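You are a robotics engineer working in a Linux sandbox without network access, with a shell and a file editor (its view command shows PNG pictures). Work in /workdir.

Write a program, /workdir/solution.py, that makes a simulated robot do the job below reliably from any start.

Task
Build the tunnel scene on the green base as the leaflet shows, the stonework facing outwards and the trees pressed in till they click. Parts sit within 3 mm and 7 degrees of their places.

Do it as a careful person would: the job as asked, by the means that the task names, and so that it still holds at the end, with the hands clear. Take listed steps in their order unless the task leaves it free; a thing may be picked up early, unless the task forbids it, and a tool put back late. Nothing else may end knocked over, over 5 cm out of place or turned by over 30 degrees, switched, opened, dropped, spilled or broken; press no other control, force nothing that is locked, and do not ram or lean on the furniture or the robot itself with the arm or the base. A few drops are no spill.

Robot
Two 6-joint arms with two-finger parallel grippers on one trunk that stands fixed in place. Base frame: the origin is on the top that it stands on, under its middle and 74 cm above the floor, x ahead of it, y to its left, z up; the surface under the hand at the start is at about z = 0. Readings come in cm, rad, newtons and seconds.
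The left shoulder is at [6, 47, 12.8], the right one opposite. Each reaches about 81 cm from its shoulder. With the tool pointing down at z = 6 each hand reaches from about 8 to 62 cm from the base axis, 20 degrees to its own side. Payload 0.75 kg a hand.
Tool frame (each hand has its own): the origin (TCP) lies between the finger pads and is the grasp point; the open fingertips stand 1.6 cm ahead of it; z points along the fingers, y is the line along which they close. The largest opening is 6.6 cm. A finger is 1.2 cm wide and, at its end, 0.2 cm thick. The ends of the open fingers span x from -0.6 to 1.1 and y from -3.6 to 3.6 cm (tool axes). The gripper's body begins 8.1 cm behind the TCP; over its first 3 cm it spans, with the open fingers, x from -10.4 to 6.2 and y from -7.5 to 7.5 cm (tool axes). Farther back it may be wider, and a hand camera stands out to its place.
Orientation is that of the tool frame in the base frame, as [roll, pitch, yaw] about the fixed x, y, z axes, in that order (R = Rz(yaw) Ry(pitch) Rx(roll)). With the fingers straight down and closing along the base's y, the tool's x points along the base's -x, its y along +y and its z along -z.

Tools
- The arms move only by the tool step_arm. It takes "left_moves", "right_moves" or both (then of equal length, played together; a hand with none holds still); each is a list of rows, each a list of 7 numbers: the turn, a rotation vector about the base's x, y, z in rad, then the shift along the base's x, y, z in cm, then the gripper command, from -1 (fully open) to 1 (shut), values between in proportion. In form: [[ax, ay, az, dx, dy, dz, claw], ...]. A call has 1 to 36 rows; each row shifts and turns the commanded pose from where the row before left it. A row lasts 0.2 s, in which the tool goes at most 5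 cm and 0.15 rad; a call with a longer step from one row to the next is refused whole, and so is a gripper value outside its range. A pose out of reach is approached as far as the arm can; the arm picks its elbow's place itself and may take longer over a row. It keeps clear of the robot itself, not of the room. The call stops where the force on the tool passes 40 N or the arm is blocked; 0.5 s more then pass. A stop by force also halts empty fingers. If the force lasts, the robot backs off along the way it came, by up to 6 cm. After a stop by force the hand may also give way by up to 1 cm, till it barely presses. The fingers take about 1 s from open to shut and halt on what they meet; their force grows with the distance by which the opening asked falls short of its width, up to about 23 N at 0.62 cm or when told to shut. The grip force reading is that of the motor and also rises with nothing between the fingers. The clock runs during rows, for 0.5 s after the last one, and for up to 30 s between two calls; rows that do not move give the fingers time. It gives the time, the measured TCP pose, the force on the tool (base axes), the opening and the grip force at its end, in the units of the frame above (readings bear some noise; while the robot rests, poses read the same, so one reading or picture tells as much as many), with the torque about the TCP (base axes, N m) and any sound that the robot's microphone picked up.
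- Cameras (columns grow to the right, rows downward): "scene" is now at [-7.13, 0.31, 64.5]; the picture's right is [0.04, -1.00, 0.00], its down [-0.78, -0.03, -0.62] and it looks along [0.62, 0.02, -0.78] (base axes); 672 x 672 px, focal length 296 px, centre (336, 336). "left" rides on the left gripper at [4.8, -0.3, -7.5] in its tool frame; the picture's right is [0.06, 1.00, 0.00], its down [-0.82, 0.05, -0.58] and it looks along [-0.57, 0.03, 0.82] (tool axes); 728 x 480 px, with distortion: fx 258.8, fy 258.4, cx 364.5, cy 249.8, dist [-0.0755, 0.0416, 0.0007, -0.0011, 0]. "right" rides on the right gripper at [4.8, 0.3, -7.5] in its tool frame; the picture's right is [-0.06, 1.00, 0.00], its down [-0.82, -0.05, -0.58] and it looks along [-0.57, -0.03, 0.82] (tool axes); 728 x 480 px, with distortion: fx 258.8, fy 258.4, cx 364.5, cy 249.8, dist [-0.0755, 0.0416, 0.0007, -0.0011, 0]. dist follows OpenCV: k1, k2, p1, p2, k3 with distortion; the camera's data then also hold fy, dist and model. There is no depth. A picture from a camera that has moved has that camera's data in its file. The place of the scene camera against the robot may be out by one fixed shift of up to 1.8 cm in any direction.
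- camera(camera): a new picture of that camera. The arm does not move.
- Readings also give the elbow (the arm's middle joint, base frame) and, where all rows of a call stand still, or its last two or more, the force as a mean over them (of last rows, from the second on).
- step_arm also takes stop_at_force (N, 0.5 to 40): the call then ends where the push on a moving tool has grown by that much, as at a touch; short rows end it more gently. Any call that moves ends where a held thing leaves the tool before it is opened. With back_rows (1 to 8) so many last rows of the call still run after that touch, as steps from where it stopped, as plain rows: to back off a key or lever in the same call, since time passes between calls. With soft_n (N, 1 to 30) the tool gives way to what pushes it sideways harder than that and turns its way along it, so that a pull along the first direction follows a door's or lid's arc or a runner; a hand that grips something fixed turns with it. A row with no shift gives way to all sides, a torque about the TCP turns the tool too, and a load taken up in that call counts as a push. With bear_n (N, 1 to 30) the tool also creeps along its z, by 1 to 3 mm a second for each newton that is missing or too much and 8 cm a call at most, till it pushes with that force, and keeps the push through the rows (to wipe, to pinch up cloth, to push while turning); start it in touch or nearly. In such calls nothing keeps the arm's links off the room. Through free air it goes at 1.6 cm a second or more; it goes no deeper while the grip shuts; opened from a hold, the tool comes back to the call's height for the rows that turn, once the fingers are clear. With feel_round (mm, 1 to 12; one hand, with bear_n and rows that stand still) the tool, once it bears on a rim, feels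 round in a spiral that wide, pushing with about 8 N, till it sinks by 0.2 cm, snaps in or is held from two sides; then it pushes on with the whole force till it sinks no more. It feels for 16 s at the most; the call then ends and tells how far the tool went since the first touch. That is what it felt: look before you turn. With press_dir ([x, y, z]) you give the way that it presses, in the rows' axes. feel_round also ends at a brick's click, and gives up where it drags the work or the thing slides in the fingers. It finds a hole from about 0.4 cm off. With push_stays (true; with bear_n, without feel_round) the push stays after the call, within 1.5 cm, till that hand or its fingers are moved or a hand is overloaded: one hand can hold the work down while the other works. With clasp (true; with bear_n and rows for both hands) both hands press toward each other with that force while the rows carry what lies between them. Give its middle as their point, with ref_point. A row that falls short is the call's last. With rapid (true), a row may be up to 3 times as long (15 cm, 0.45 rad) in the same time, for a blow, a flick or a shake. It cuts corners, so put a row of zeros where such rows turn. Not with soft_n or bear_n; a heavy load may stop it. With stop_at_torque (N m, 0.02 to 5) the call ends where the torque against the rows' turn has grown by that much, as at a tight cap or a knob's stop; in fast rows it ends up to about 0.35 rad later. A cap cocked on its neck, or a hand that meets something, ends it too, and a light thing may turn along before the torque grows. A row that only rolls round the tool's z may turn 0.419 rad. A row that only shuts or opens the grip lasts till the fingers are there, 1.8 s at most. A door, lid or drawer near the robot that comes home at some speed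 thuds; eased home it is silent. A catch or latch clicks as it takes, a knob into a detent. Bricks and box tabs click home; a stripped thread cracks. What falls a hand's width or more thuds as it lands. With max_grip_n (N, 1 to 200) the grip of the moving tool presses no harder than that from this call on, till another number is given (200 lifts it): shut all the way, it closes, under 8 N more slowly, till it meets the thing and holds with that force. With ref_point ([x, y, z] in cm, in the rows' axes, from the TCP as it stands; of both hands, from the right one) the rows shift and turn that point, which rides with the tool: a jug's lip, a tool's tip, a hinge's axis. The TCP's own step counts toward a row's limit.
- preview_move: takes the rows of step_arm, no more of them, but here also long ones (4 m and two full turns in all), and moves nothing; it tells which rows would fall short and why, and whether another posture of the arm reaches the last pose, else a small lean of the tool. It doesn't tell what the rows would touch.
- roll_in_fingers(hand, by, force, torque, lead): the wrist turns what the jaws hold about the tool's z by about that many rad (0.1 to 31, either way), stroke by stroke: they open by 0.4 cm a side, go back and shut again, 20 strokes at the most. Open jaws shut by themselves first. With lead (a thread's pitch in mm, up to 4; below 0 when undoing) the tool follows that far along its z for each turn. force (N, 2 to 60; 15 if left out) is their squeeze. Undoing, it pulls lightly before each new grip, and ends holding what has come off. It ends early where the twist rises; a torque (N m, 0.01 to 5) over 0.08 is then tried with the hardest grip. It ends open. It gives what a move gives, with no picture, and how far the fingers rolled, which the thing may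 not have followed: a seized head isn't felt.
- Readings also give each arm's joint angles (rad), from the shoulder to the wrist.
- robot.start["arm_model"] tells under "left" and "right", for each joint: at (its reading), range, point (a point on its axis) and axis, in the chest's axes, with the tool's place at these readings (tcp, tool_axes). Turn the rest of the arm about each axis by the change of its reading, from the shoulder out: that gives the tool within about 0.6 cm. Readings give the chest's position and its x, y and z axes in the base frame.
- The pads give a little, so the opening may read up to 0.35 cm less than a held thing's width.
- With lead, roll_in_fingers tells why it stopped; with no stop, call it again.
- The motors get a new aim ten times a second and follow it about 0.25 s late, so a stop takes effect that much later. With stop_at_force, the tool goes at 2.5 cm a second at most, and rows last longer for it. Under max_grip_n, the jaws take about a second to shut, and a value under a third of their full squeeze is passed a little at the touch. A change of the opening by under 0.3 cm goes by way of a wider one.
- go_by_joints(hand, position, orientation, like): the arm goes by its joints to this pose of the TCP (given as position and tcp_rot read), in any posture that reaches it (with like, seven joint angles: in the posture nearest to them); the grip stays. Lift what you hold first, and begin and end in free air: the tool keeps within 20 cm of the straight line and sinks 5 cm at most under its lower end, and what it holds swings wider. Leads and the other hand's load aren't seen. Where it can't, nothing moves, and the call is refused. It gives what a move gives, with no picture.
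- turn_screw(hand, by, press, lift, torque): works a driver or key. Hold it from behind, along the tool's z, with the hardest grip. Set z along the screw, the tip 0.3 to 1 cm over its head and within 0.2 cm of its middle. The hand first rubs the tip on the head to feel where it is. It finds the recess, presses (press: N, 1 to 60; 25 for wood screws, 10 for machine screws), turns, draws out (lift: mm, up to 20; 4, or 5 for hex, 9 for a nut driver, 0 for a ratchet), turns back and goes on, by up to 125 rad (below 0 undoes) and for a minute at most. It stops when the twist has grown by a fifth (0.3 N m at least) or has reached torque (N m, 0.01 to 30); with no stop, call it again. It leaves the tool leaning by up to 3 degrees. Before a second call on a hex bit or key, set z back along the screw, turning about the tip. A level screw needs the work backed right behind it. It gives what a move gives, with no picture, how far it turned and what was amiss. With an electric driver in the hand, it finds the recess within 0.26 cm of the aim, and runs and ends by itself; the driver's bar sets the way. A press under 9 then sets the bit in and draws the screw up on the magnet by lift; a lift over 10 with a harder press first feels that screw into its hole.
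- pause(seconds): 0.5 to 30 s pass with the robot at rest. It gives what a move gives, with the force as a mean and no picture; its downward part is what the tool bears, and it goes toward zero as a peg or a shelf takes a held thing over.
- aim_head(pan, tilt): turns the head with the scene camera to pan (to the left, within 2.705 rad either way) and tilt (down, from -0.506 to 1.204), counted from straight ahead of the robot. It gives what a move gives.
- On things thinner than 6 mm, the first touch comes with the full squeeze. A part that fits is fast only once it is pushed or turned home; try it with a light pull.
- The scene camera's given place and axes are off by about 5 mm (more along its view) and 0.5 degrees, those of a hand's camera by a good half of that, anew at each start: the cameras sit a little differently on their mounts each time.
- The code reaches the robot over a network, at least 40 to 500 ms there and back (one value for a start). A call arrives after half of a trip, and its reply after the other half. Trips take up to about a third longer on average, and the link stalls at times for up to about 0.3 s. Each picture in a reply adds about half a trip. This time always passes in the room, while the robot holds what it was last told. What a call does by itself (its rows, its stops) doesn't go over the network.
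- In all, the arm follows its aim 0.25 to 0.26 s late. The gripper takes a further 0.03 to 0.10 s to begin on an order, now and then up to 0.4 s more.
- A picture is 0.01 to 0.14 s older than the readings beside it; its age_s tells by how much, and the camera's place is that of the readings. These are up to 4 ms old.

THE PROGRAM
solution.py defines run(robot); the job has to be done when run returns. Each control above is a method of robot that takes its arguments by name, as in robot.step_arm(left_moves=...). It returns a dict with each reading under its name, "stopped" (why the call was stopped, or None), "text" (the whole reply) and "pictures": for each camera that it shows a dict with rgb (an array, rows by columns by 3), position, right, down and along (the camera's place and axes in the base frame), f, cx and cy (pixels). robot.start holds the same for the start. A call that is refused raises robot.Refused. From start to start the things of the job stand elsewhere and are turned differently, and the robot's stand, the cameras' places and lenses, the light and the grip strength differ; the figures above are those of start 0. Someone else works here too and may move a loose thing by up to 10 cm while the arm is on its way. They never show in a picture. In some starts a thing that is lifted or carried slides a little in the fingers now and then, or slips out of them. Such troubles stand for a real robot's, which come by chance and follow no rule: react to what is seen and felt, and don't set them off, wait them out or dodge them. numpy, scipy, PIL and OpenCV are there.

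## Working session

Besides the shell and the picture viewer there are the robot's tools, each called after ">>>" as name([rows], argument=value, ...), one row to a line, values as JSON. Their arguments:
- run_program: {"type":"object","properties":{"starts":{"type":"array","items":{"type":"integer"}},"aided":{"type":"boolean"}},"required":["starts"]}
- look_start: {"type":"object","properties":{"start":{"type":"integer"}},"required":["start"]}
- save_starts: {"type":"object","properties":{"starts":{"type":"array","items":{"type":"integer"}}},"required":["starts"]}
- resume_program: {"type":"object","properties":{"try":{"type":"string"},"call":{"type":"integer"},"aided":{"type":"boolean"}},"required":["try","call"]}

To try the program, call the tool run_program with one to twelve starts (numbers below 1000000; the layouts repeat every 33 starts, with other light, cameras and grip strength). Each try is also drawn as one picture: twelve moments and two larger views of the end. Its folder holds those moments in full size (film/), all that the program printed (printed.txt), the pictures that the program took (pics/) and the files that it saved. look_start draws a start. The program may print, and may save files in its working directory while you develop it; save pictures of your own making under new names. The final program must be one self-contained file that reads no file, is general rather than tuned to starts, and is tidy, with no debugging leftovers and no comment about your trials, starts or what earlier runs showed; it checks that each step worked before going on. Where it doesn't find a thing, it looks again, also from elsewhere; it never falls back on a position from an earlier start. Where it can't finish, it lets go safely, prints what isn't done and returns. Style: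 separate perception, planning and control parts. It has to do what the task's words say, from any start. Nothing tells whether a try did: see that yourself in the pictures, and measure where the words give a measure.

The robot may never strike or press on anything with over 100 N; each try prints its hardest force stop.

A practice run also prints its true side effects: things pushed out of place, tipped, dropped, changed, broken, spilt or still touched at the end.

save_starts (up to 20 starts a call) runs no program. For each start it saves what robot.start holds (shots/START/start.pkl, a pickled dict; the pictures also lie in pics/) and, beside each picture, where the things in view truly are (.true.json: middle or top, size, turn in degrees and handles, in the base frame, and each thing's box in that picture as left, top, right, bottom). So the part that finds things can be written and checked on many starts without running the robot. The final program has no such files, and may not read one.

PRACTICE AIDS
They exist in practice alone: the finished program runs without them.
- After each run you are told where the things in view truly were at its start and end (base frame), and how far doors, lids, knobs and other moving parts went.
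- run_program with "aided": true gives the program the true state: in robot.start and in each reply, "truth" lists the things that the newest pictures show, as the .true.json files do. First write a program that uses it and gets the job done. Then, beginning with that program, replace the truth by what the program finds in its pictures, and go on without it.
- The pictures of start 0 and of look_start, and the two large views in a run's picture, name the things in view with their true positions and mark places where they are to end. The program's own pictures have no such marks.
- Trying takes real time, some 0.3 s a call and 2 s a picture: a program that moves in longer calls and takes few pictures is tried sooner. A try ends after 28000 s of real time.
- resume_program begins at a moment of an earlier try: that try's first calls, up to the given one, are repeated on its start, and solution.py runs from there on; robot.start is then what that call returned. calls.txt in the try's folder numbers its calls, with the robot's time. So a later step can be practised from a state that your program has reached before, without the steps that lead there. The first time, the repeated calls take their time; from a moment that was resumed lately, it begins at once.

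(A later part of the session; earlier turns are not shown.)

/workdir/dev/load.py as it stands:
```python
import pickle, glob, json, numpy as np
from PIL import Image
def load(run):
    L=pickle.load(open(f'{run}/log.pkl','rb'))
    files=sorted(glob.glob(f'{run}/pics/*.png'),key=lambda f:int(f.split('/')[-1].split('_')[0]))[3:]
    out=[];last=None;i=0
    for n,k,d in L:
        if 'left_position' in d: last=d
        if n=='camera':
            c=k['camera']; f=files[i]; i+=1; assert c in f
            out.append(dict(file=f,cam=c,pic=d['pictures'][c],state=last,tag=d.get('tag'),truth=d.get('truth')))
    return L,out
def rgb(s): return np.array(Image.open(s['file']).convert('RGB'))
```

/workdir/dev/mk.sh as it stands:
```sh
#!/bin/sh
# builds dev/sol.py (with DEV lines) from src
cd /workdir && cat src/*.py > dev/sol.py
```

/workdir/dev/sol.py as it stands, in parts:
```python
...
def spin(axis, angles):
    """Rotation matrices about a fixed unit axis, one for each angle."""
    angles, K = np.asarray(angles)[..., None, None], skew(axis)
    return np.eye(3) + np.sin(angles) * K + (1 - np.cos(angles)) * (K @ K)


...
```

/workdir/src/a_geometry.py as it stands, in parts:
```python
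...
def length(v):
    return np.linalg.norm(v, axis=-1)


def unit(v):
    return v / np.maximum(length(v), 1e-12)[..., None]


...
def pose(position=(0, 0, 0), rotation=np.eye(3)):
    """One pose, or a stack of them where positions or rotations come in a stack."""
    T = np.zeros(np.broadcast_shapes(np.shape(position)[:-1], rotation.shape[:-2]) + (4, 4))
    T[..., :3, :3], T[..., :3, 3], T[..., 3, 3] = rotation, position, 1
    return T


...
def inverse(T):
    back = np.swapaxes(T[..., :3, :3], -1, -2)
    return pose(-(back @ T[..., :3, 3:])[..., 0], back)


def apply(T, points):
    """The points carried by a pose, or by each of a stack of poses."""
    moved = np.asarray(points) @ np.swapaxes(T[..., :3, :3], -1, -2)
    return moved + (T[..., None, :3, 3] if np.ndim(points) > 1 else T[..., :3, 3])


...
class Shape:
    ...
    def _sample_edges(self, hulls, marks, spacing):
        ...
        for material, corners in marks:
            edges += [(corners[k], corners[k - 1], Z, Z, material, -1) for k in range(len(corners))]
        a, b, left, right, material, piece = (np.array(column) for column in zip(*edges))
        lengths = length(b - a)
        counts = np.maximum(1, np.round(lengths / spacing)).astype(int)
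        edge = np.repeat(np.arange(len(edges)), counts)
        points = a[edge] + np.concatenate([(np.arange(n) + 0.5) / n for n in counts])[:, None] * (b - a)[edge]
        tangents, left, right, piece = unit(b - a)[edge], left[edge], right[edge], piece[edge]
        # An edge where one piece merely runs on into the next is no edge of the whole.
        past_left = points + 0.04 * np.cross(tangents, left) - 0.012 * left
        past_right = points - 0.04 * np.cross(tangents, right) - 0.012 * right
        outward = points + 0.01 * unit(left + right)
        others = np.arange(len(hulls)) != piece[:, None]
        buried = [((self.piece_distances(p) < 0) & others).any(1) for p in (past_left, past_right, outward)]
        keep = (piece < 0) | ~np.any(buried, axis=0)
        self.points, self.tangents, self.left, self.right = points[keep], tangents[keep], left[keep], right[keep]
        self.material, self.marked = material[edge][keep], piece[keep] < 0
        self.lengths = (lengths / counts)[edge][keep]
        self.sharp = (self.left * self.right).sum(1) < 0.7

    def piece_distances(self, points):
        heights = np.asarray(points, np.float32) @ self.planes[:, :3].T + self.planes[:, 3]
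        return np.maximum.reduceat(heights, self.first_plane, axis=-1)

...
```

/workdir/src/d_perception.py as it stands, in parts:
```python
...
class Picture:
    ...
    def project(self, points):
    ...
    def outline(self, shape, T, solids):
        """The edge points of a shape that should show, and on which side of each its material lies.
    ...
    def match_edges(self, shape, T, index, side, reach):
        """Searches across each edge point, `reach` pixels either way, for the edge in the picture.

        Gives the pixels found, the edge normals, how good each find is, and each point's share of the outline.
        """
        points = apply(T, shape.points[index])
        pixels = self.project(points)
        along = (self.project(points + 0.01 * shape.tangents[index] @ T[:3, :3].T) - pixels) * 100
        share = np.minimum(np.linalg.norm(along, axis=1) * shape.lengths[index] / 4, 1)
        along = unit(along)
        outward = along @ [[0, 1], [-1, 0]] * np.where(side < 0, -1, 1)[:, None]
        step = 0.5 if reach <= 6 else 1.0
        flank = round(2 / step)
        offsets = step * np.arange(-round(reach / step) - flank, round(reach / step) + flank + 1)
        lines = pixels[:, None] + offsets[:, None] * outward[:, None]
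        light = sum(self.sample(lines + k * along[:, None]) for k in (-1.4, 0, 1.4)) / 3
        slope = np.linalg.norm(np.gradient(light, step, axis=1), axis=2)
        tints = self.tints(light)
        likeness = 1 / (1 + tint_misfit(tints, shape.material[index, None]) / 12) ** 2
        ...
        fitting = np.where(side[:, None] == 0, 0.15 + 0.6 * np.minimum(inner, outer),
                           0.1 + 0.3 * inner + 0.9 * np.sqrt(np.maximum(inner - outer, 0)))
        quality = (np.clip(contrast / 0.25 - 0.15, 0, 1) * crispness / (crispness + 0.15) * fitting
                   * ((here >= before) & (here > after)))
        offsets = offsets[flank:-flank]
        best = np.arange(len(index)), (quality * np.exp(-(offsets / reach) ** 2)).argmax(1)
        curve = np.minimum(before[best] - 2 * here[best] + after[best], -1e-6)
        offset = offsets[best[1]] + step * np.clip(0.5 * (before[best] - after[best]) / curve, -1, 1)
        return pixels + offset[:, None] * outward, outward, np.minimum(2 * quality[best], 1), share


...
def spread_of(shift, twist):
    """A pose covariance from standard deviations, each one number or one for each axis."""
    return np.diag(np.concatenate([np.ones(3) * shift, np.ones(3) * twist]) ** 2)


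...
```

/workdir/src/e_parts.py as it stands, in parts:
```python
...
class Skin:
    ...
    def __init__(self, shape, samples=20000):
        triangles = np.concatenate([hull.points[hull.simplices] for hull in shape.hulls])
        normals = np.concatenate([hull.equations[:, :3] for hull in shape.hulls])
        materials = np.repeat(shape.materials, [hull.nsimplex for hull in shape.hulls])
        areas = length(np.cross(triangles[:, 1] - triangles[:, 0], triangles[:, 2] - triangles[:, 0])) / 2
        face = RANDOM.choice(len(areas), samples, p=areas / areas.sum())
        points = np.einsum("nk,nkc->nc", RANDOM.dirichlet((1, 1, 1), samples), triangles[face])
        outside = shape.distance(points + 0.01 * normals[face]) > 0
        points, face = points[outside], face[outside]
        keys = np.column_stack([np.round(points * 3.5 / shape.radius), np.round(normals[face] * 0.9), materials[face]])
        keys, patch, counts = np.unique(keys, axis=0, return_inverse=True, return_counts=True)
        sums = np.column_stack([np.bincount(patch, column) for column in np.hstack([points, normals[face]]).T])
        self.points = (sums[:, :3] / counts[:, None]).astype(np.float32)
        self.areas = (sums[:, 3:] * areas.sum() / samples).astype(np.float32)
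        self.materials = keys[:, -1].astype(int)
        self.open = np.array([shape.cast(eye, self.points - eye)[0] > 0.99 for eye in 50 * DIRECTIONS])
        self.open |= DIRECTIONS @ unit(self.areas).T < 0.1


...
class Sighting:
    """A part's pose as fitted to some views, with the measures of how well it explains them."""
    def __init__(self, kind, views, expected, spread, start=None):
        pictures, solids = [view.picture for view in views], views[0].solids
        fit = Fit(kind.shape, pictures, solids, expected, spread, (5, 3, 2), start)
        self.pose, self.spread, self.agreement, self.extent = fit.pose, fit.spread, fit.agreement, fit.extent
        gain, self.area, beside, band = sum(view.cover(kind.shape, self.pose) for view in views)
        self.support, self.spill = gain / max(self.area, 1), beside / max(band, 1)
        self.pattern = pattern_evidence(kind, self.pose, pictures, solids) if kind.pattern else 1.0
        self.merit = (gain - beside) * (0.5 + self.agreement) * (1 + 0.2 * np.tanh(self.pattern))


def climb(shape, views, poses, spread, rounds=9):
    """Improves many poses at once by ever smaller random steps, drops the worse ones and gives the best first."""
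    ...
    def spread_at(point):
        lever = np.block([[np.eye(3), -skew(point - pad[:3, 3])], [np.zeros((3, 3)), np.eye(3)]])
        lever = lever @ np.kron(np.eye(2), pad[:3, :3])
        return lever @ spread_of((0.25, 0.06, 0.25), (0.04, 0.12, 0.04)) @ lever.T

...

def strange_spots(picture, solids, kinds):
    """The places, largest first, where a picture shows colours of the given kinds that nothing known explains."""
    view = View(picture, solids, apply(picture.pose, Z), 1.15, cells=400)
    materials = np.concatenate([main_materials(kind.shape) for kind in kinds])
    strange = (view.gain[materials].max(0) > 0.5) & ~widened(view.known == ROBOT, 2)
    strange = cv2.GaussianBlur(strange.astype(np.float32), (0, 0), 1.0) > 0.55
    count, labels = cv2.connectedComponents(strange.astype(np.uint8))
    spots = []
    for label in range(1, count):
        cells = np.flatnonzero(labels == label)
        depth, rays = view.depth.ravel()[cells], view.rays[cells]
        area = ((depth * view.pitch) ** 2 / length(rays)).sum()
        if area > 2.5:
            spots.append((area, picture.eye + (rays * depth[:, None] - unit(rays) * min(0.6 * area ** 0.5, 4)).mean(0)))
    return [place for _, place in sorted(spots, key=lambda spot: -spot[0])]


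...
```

View /workdir/v/a.png

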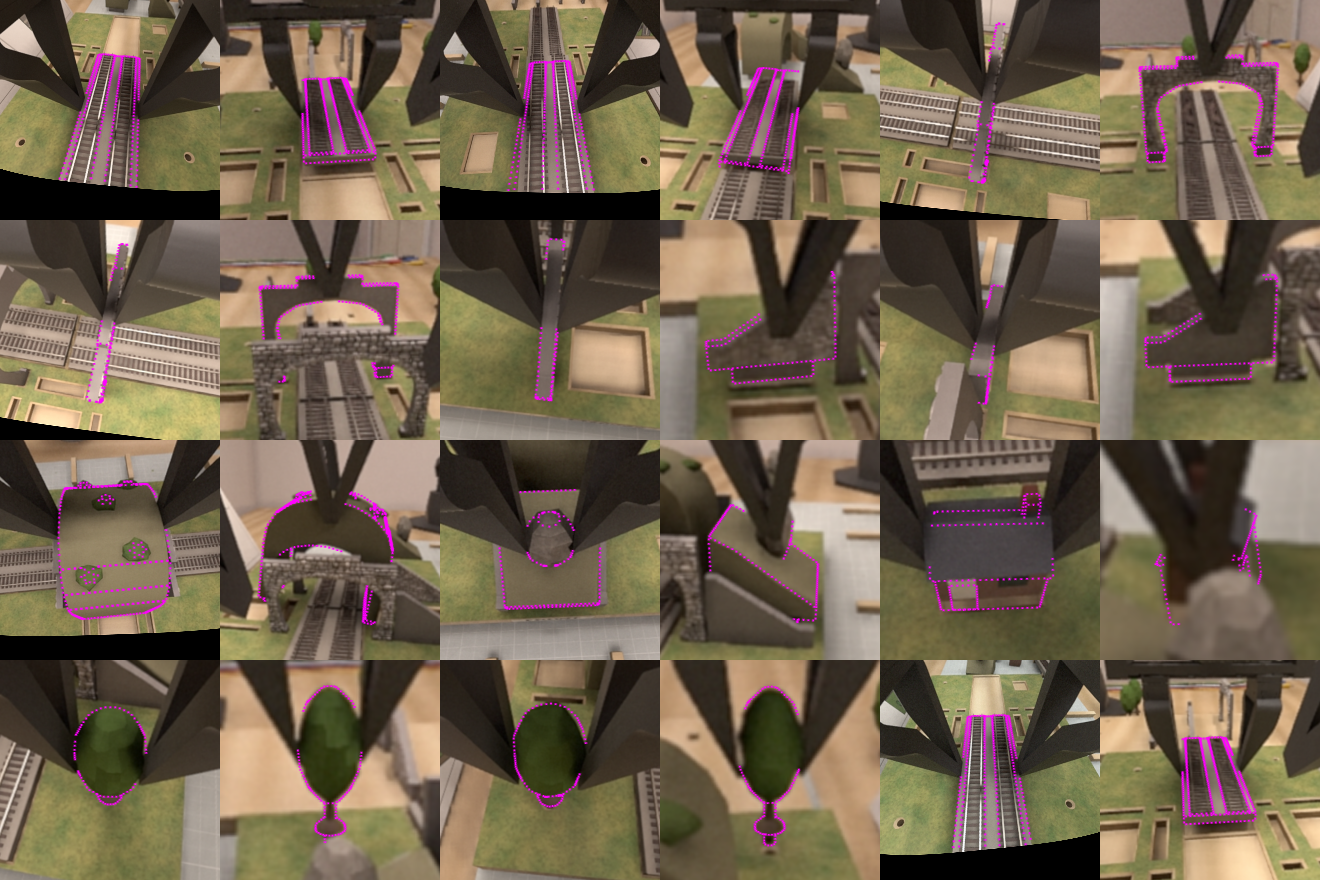

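```bash
cd /workdir && python - <<'E'
a=open('src/a_geometry.py').read()
i=a.index('        # An edge where one piece merely'); j=a.index('        self.points, self.tangents')
a=a[:i]+'''        others = (np.arange(len(hulls)) != piece[:, None]) & (piece[:, None] >= 0)

        def buried(offsets):
            return ((self.piece_distances(points + offsets) < 0) & others).any(1)

        # Where a face lies against another piece, the surface runs on like its mirror image.
        left_joined = buried(0.012 * left - 0.04 * np.cross(tangents, left))[:, None]
        right_joined = buried(0.012 * right + 0.04 * np.cross(tangents, right))[:, None]
        overlap = 2 * np.vecdot(left, right)[:, None]
        left, right = np.where(left_joined, right - overlap * left, left), np.where(right_joined, left - overlap * right, right)
        keep = ~(buried(0.04 * np.cross(tangents, left) - 0.012 * left) | buried(0.01 * unit(left + right))
                 | buried(-0.04 * np.cross(tangents, right) - 0.012 * right))
'''+a[j:]
open('src/a_geometry.py','w').write(a)
d=open('src/d_perception.py').read()
d=d.replace('''        Gives the pixels found, the edge normals, how good each find is, and each point's share of the outline.
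        """
        points = apply(T, shape.points[index])
        pixels = self.project(points)
''','''        Gives the pixels found, the edge normals, how good each find is, and each point's share of the outline.
        A close view counts in coarser pixels, since it shows more detail than the shapes have.
        """
        points = apply(T, shape.points[index])
        pixels = self.project(points)
        zoom = np.maximum(self.focal[0] / 16 / length(points - self.eye), 1)[:, None]
''')
d=d.replace('''@ T[:3, :3].T) - pixels) * 100
''','''@ T[:3, :3].T) - pixels) * 100 / zoom
''').replace('''        along = unit(along)
''','''        along = unit(along) * zoom
''').replace('''outward, outward, np.minimum''','''outward, outward / zoom ** 2, np.minimum''')
import re
d=re.sub(r'np\.linalg\.norm\(([^()]*), axis=[12]\)',r'length(\1)',d)
open('src/d_perception.py','w').write(d)
e=open('src/e_parts.py').read()
e=e.replace('''        keys = np.column_stack([np.round(points * 3.5 / shape.radius),''','''        size = np.sqrt(areas.sum() * outside.mean() / 150)
        keys = np.column_stack([np.round(points / size),''')
e=e.replace('(5, 3, 2), start)','(7, 5, 4, 3, 2), start)')
i=e.index('    swung = '); j=e.index('def strange_spots')
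e=e[:i]+'''    slips = [pose(slide * pad[2, :3], spin(Y, swing ** 3)) for swing in np.linspace(-1, 1, 11) for slide in (0, -0.7)]
    climbed = climb(kind.shape, views, pad @ np.array(slips) @ inverse(pad) @ expected,
                    spread_at(apply(expected, kind.shape.middle)))
    spread = spread_at(expected[:3, 3])
    firm = Sighting(kind, views, expected, 0.03 * spread + spread_of(0.03, 0.01))
    slipped = max((Sighting(kind, views, expected, 4 * spread, start) for start in (expected, *climbed[::2])),
                  key=lambda s: s.quality)
    return firm if firm.quality > slipped.quality - 0.03 else slipped


'''+e[j:]
e=e.replace('''        self.merit =''','''        self.quality = self.agreement + 0.5 * (self.support - self.spill)
        self.merit =''')
open('src/e_parts.py','w').write(e)
E
dev/mk.sh; python dev/t26.py
```

```text
{'track': 258, 'portal': 229, 'left-hand': 275, 'right-hand': 273, 'hill': 349, 'slope': 341, 'hut': 273, 'tree': 405} {'track': 416, 'portal': 374, 'left-hand': 207, 'right-hand': 207, 'hill': 569, 'slope': 509, 'hut': 288, 'tree': 808} 326 306
track      [-0.03 -0.01 -0.03] yaw 0.4 tilt 0.3/0  agr 0.82 sup 0.87 spill 0.02 pat 1.27 ext 395  0.34s
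track      [ 0.28 -0.   -0.1 ] yaw -0.3 tilt 1.4/0  agr 0.77 sup 0.93 spill 0.04 pat 1.27 ext 407  0.39s
portal     [-0.05  0.02  0.02] yaw 0.2 tilt 0.7/0  agr 0.67 sup 0.52 spill 0.01 pat 1.00 ext 232  0.33s
portal     [-0.02 -0.05  0.04] yaw -0.1 tilt 1.1/1  agr 0.74 sup 0.55 spill 0.00 pat 0.53 ext 183  0.30s
left-hand  [-0.03 -0.02  0.02] yaw 0.7 tilt 1.2/1  agr 0.70 sup 0.74 spill 0.00 pat 0.72 ext 111  0.26s
right-hand [ 0.03 -0.02 -0.05] yaw 0.1 tilt 0.5/0  agr 0.72 sup 0.70 spill 0.01 pat 0.28 ext 88  0.27s
hill       [-0.01 -0.02 -0.01] yaw -0.0 tilt 9.6/9  agr 0.44 sup 0.82 spill 0.02 pat 1.00 ext 384  0.42s
slope      [ 0.05 -0.03 -0.02] yaw -0.3 tilt 0.9/0  agr 0.84 sup 0.84 spill 0.05 pat 1.00 ext 177  0.32s
hut        [-0.03 -0.02 -0.04] yaw -0.2 tilt 0.4/0  agr 0.86 sup 0.63 spill 0.03 pat 1.00 ext 80  0.26s
tree       [0.02 0.01 0.07] yaw 0.1 tilt 0.5/0  agr 0.80 sup 0.72 spill 0.00 pat 1.00 ext 70  0.28s
tree       [ 0.02 -0.03 -0.  ] yaw -1.1 tilt 0.8/1  agr 0.79 sup 0.59 spill 0.00 pat 1.00 ext 75  0.27s
track      [ 0.09 -0.01 -0.13] yaw -0.1 tilt 1.1/0  agr 0.75 sup 0.88 spill 0.01 pat 1.32 ext 406  0.35s
track      [ 0.03 -0.01 -0.26] yaw -0.3 tilt 3.4/0  agr 0.72 sup 0.93 spill 0.01 pat 1.31 ext 400  0.36s
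portal     [-0.02 -0.04 -0.01] yaw -0.4 tilt 0.5/1  agr 0.65 sup 0.54 spill 0.01 pat 0.99 ext 215  0.32s
portal     [ 0.15 -0.01 -0.04] yaw -0.4 tilt 2.8/1  agr 0.71 sup 0.54 spill 0.00 pat 0.70 ext 170  0.31s
left-hand  [-0.   -0.01 -0.09] yaw 1.7 tilt 2.1/1  agr 0.71 sup 0.73 spill 0.01 pat 0.68 ext 97  0.26s
right-hand [ 0.    0.   -0.44] yaw -1.0 tilt 11.5/19  agr 0.60 sup 0.69 spill 0.01 pat 0.08 ext 69  0.26s
slope      [-0.03 -0.02 -0.03] yaw -0.1 tilt 0.5/0  agr 0.83 sup 0.87 spill 0.02 pat 1.00 ext 163  0.30s
hut        [ 0.02 -0.02 -0.05] yaw 0.1 tilt 0.2/0  agr 0.82 sup 0.64 spill 0.02 pat 1.00 ext 76  0.24s
tree       [-0.01 -0.01  0.04] yaw 0.3 tilt 2.2/2  agr 0.75 sup 0.78 spill 0.00 pat 1.00 ext 65  0.25s
track      [ 0.47  0.04 -0.13] yaw 0.2 tilt 2.0/0  agr 0.73 sup 0.81 spill 0.00 pat 1.38 ext 433  0.34s
track      [ 0.15 -0.02 -0.1 ] yaw -0.5 tilt 1.2/1  agr 0.84 sup 0.91 spill 0.07 pat 1.17 ext 400  0.35s
portal     [ 0.01 -0.02 -0.06] yaw 0.1 tilt 0.3/1  agr 0.62 sup 0.53 spill 0.01 pat 1.00 ext 219  0.32s
portal     [ 0.1  -0.03 -0.08] yaw -0.1 tilt 1.9/1  agr 0.66 sup 0.50 spill 0.02 pat 0.71 ext 172  0.29s
left-hand  [ 0.02  0.02 -0.08] yaw 1.8 tilt 2.8/0  agr 0.72 sup 0.67 spill 0.01 pat 1.00 ext 117  0.25s
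right-hand [-0.01 -0.04 -0.08] yaw 0.3 tilt 0.6/1  agr 0.73 sup 0.59 spill 0.01 pat 0.53 ext 76  0.26s
hill       [-0.01  0.01  0.01] yaw 0.2 tilt 3.7/2  agr 0.48 sup 0.76 spill 0.04 pat 1.00 ext 354  0.40s
slope      [-0.07 -0.03 -0.09] yaw -1.3 tilt 4.9/9  agr 0.60 sup 0.76 spill 0.03 pat 1.00 ext 201  0.27s
tree       [0.02 0.04 0.07] yaw 0.2 tilt 1.3/1  agr 0.75 sup 0.52 spill 0.00 pat 1.00 ext 70  0.26s
```

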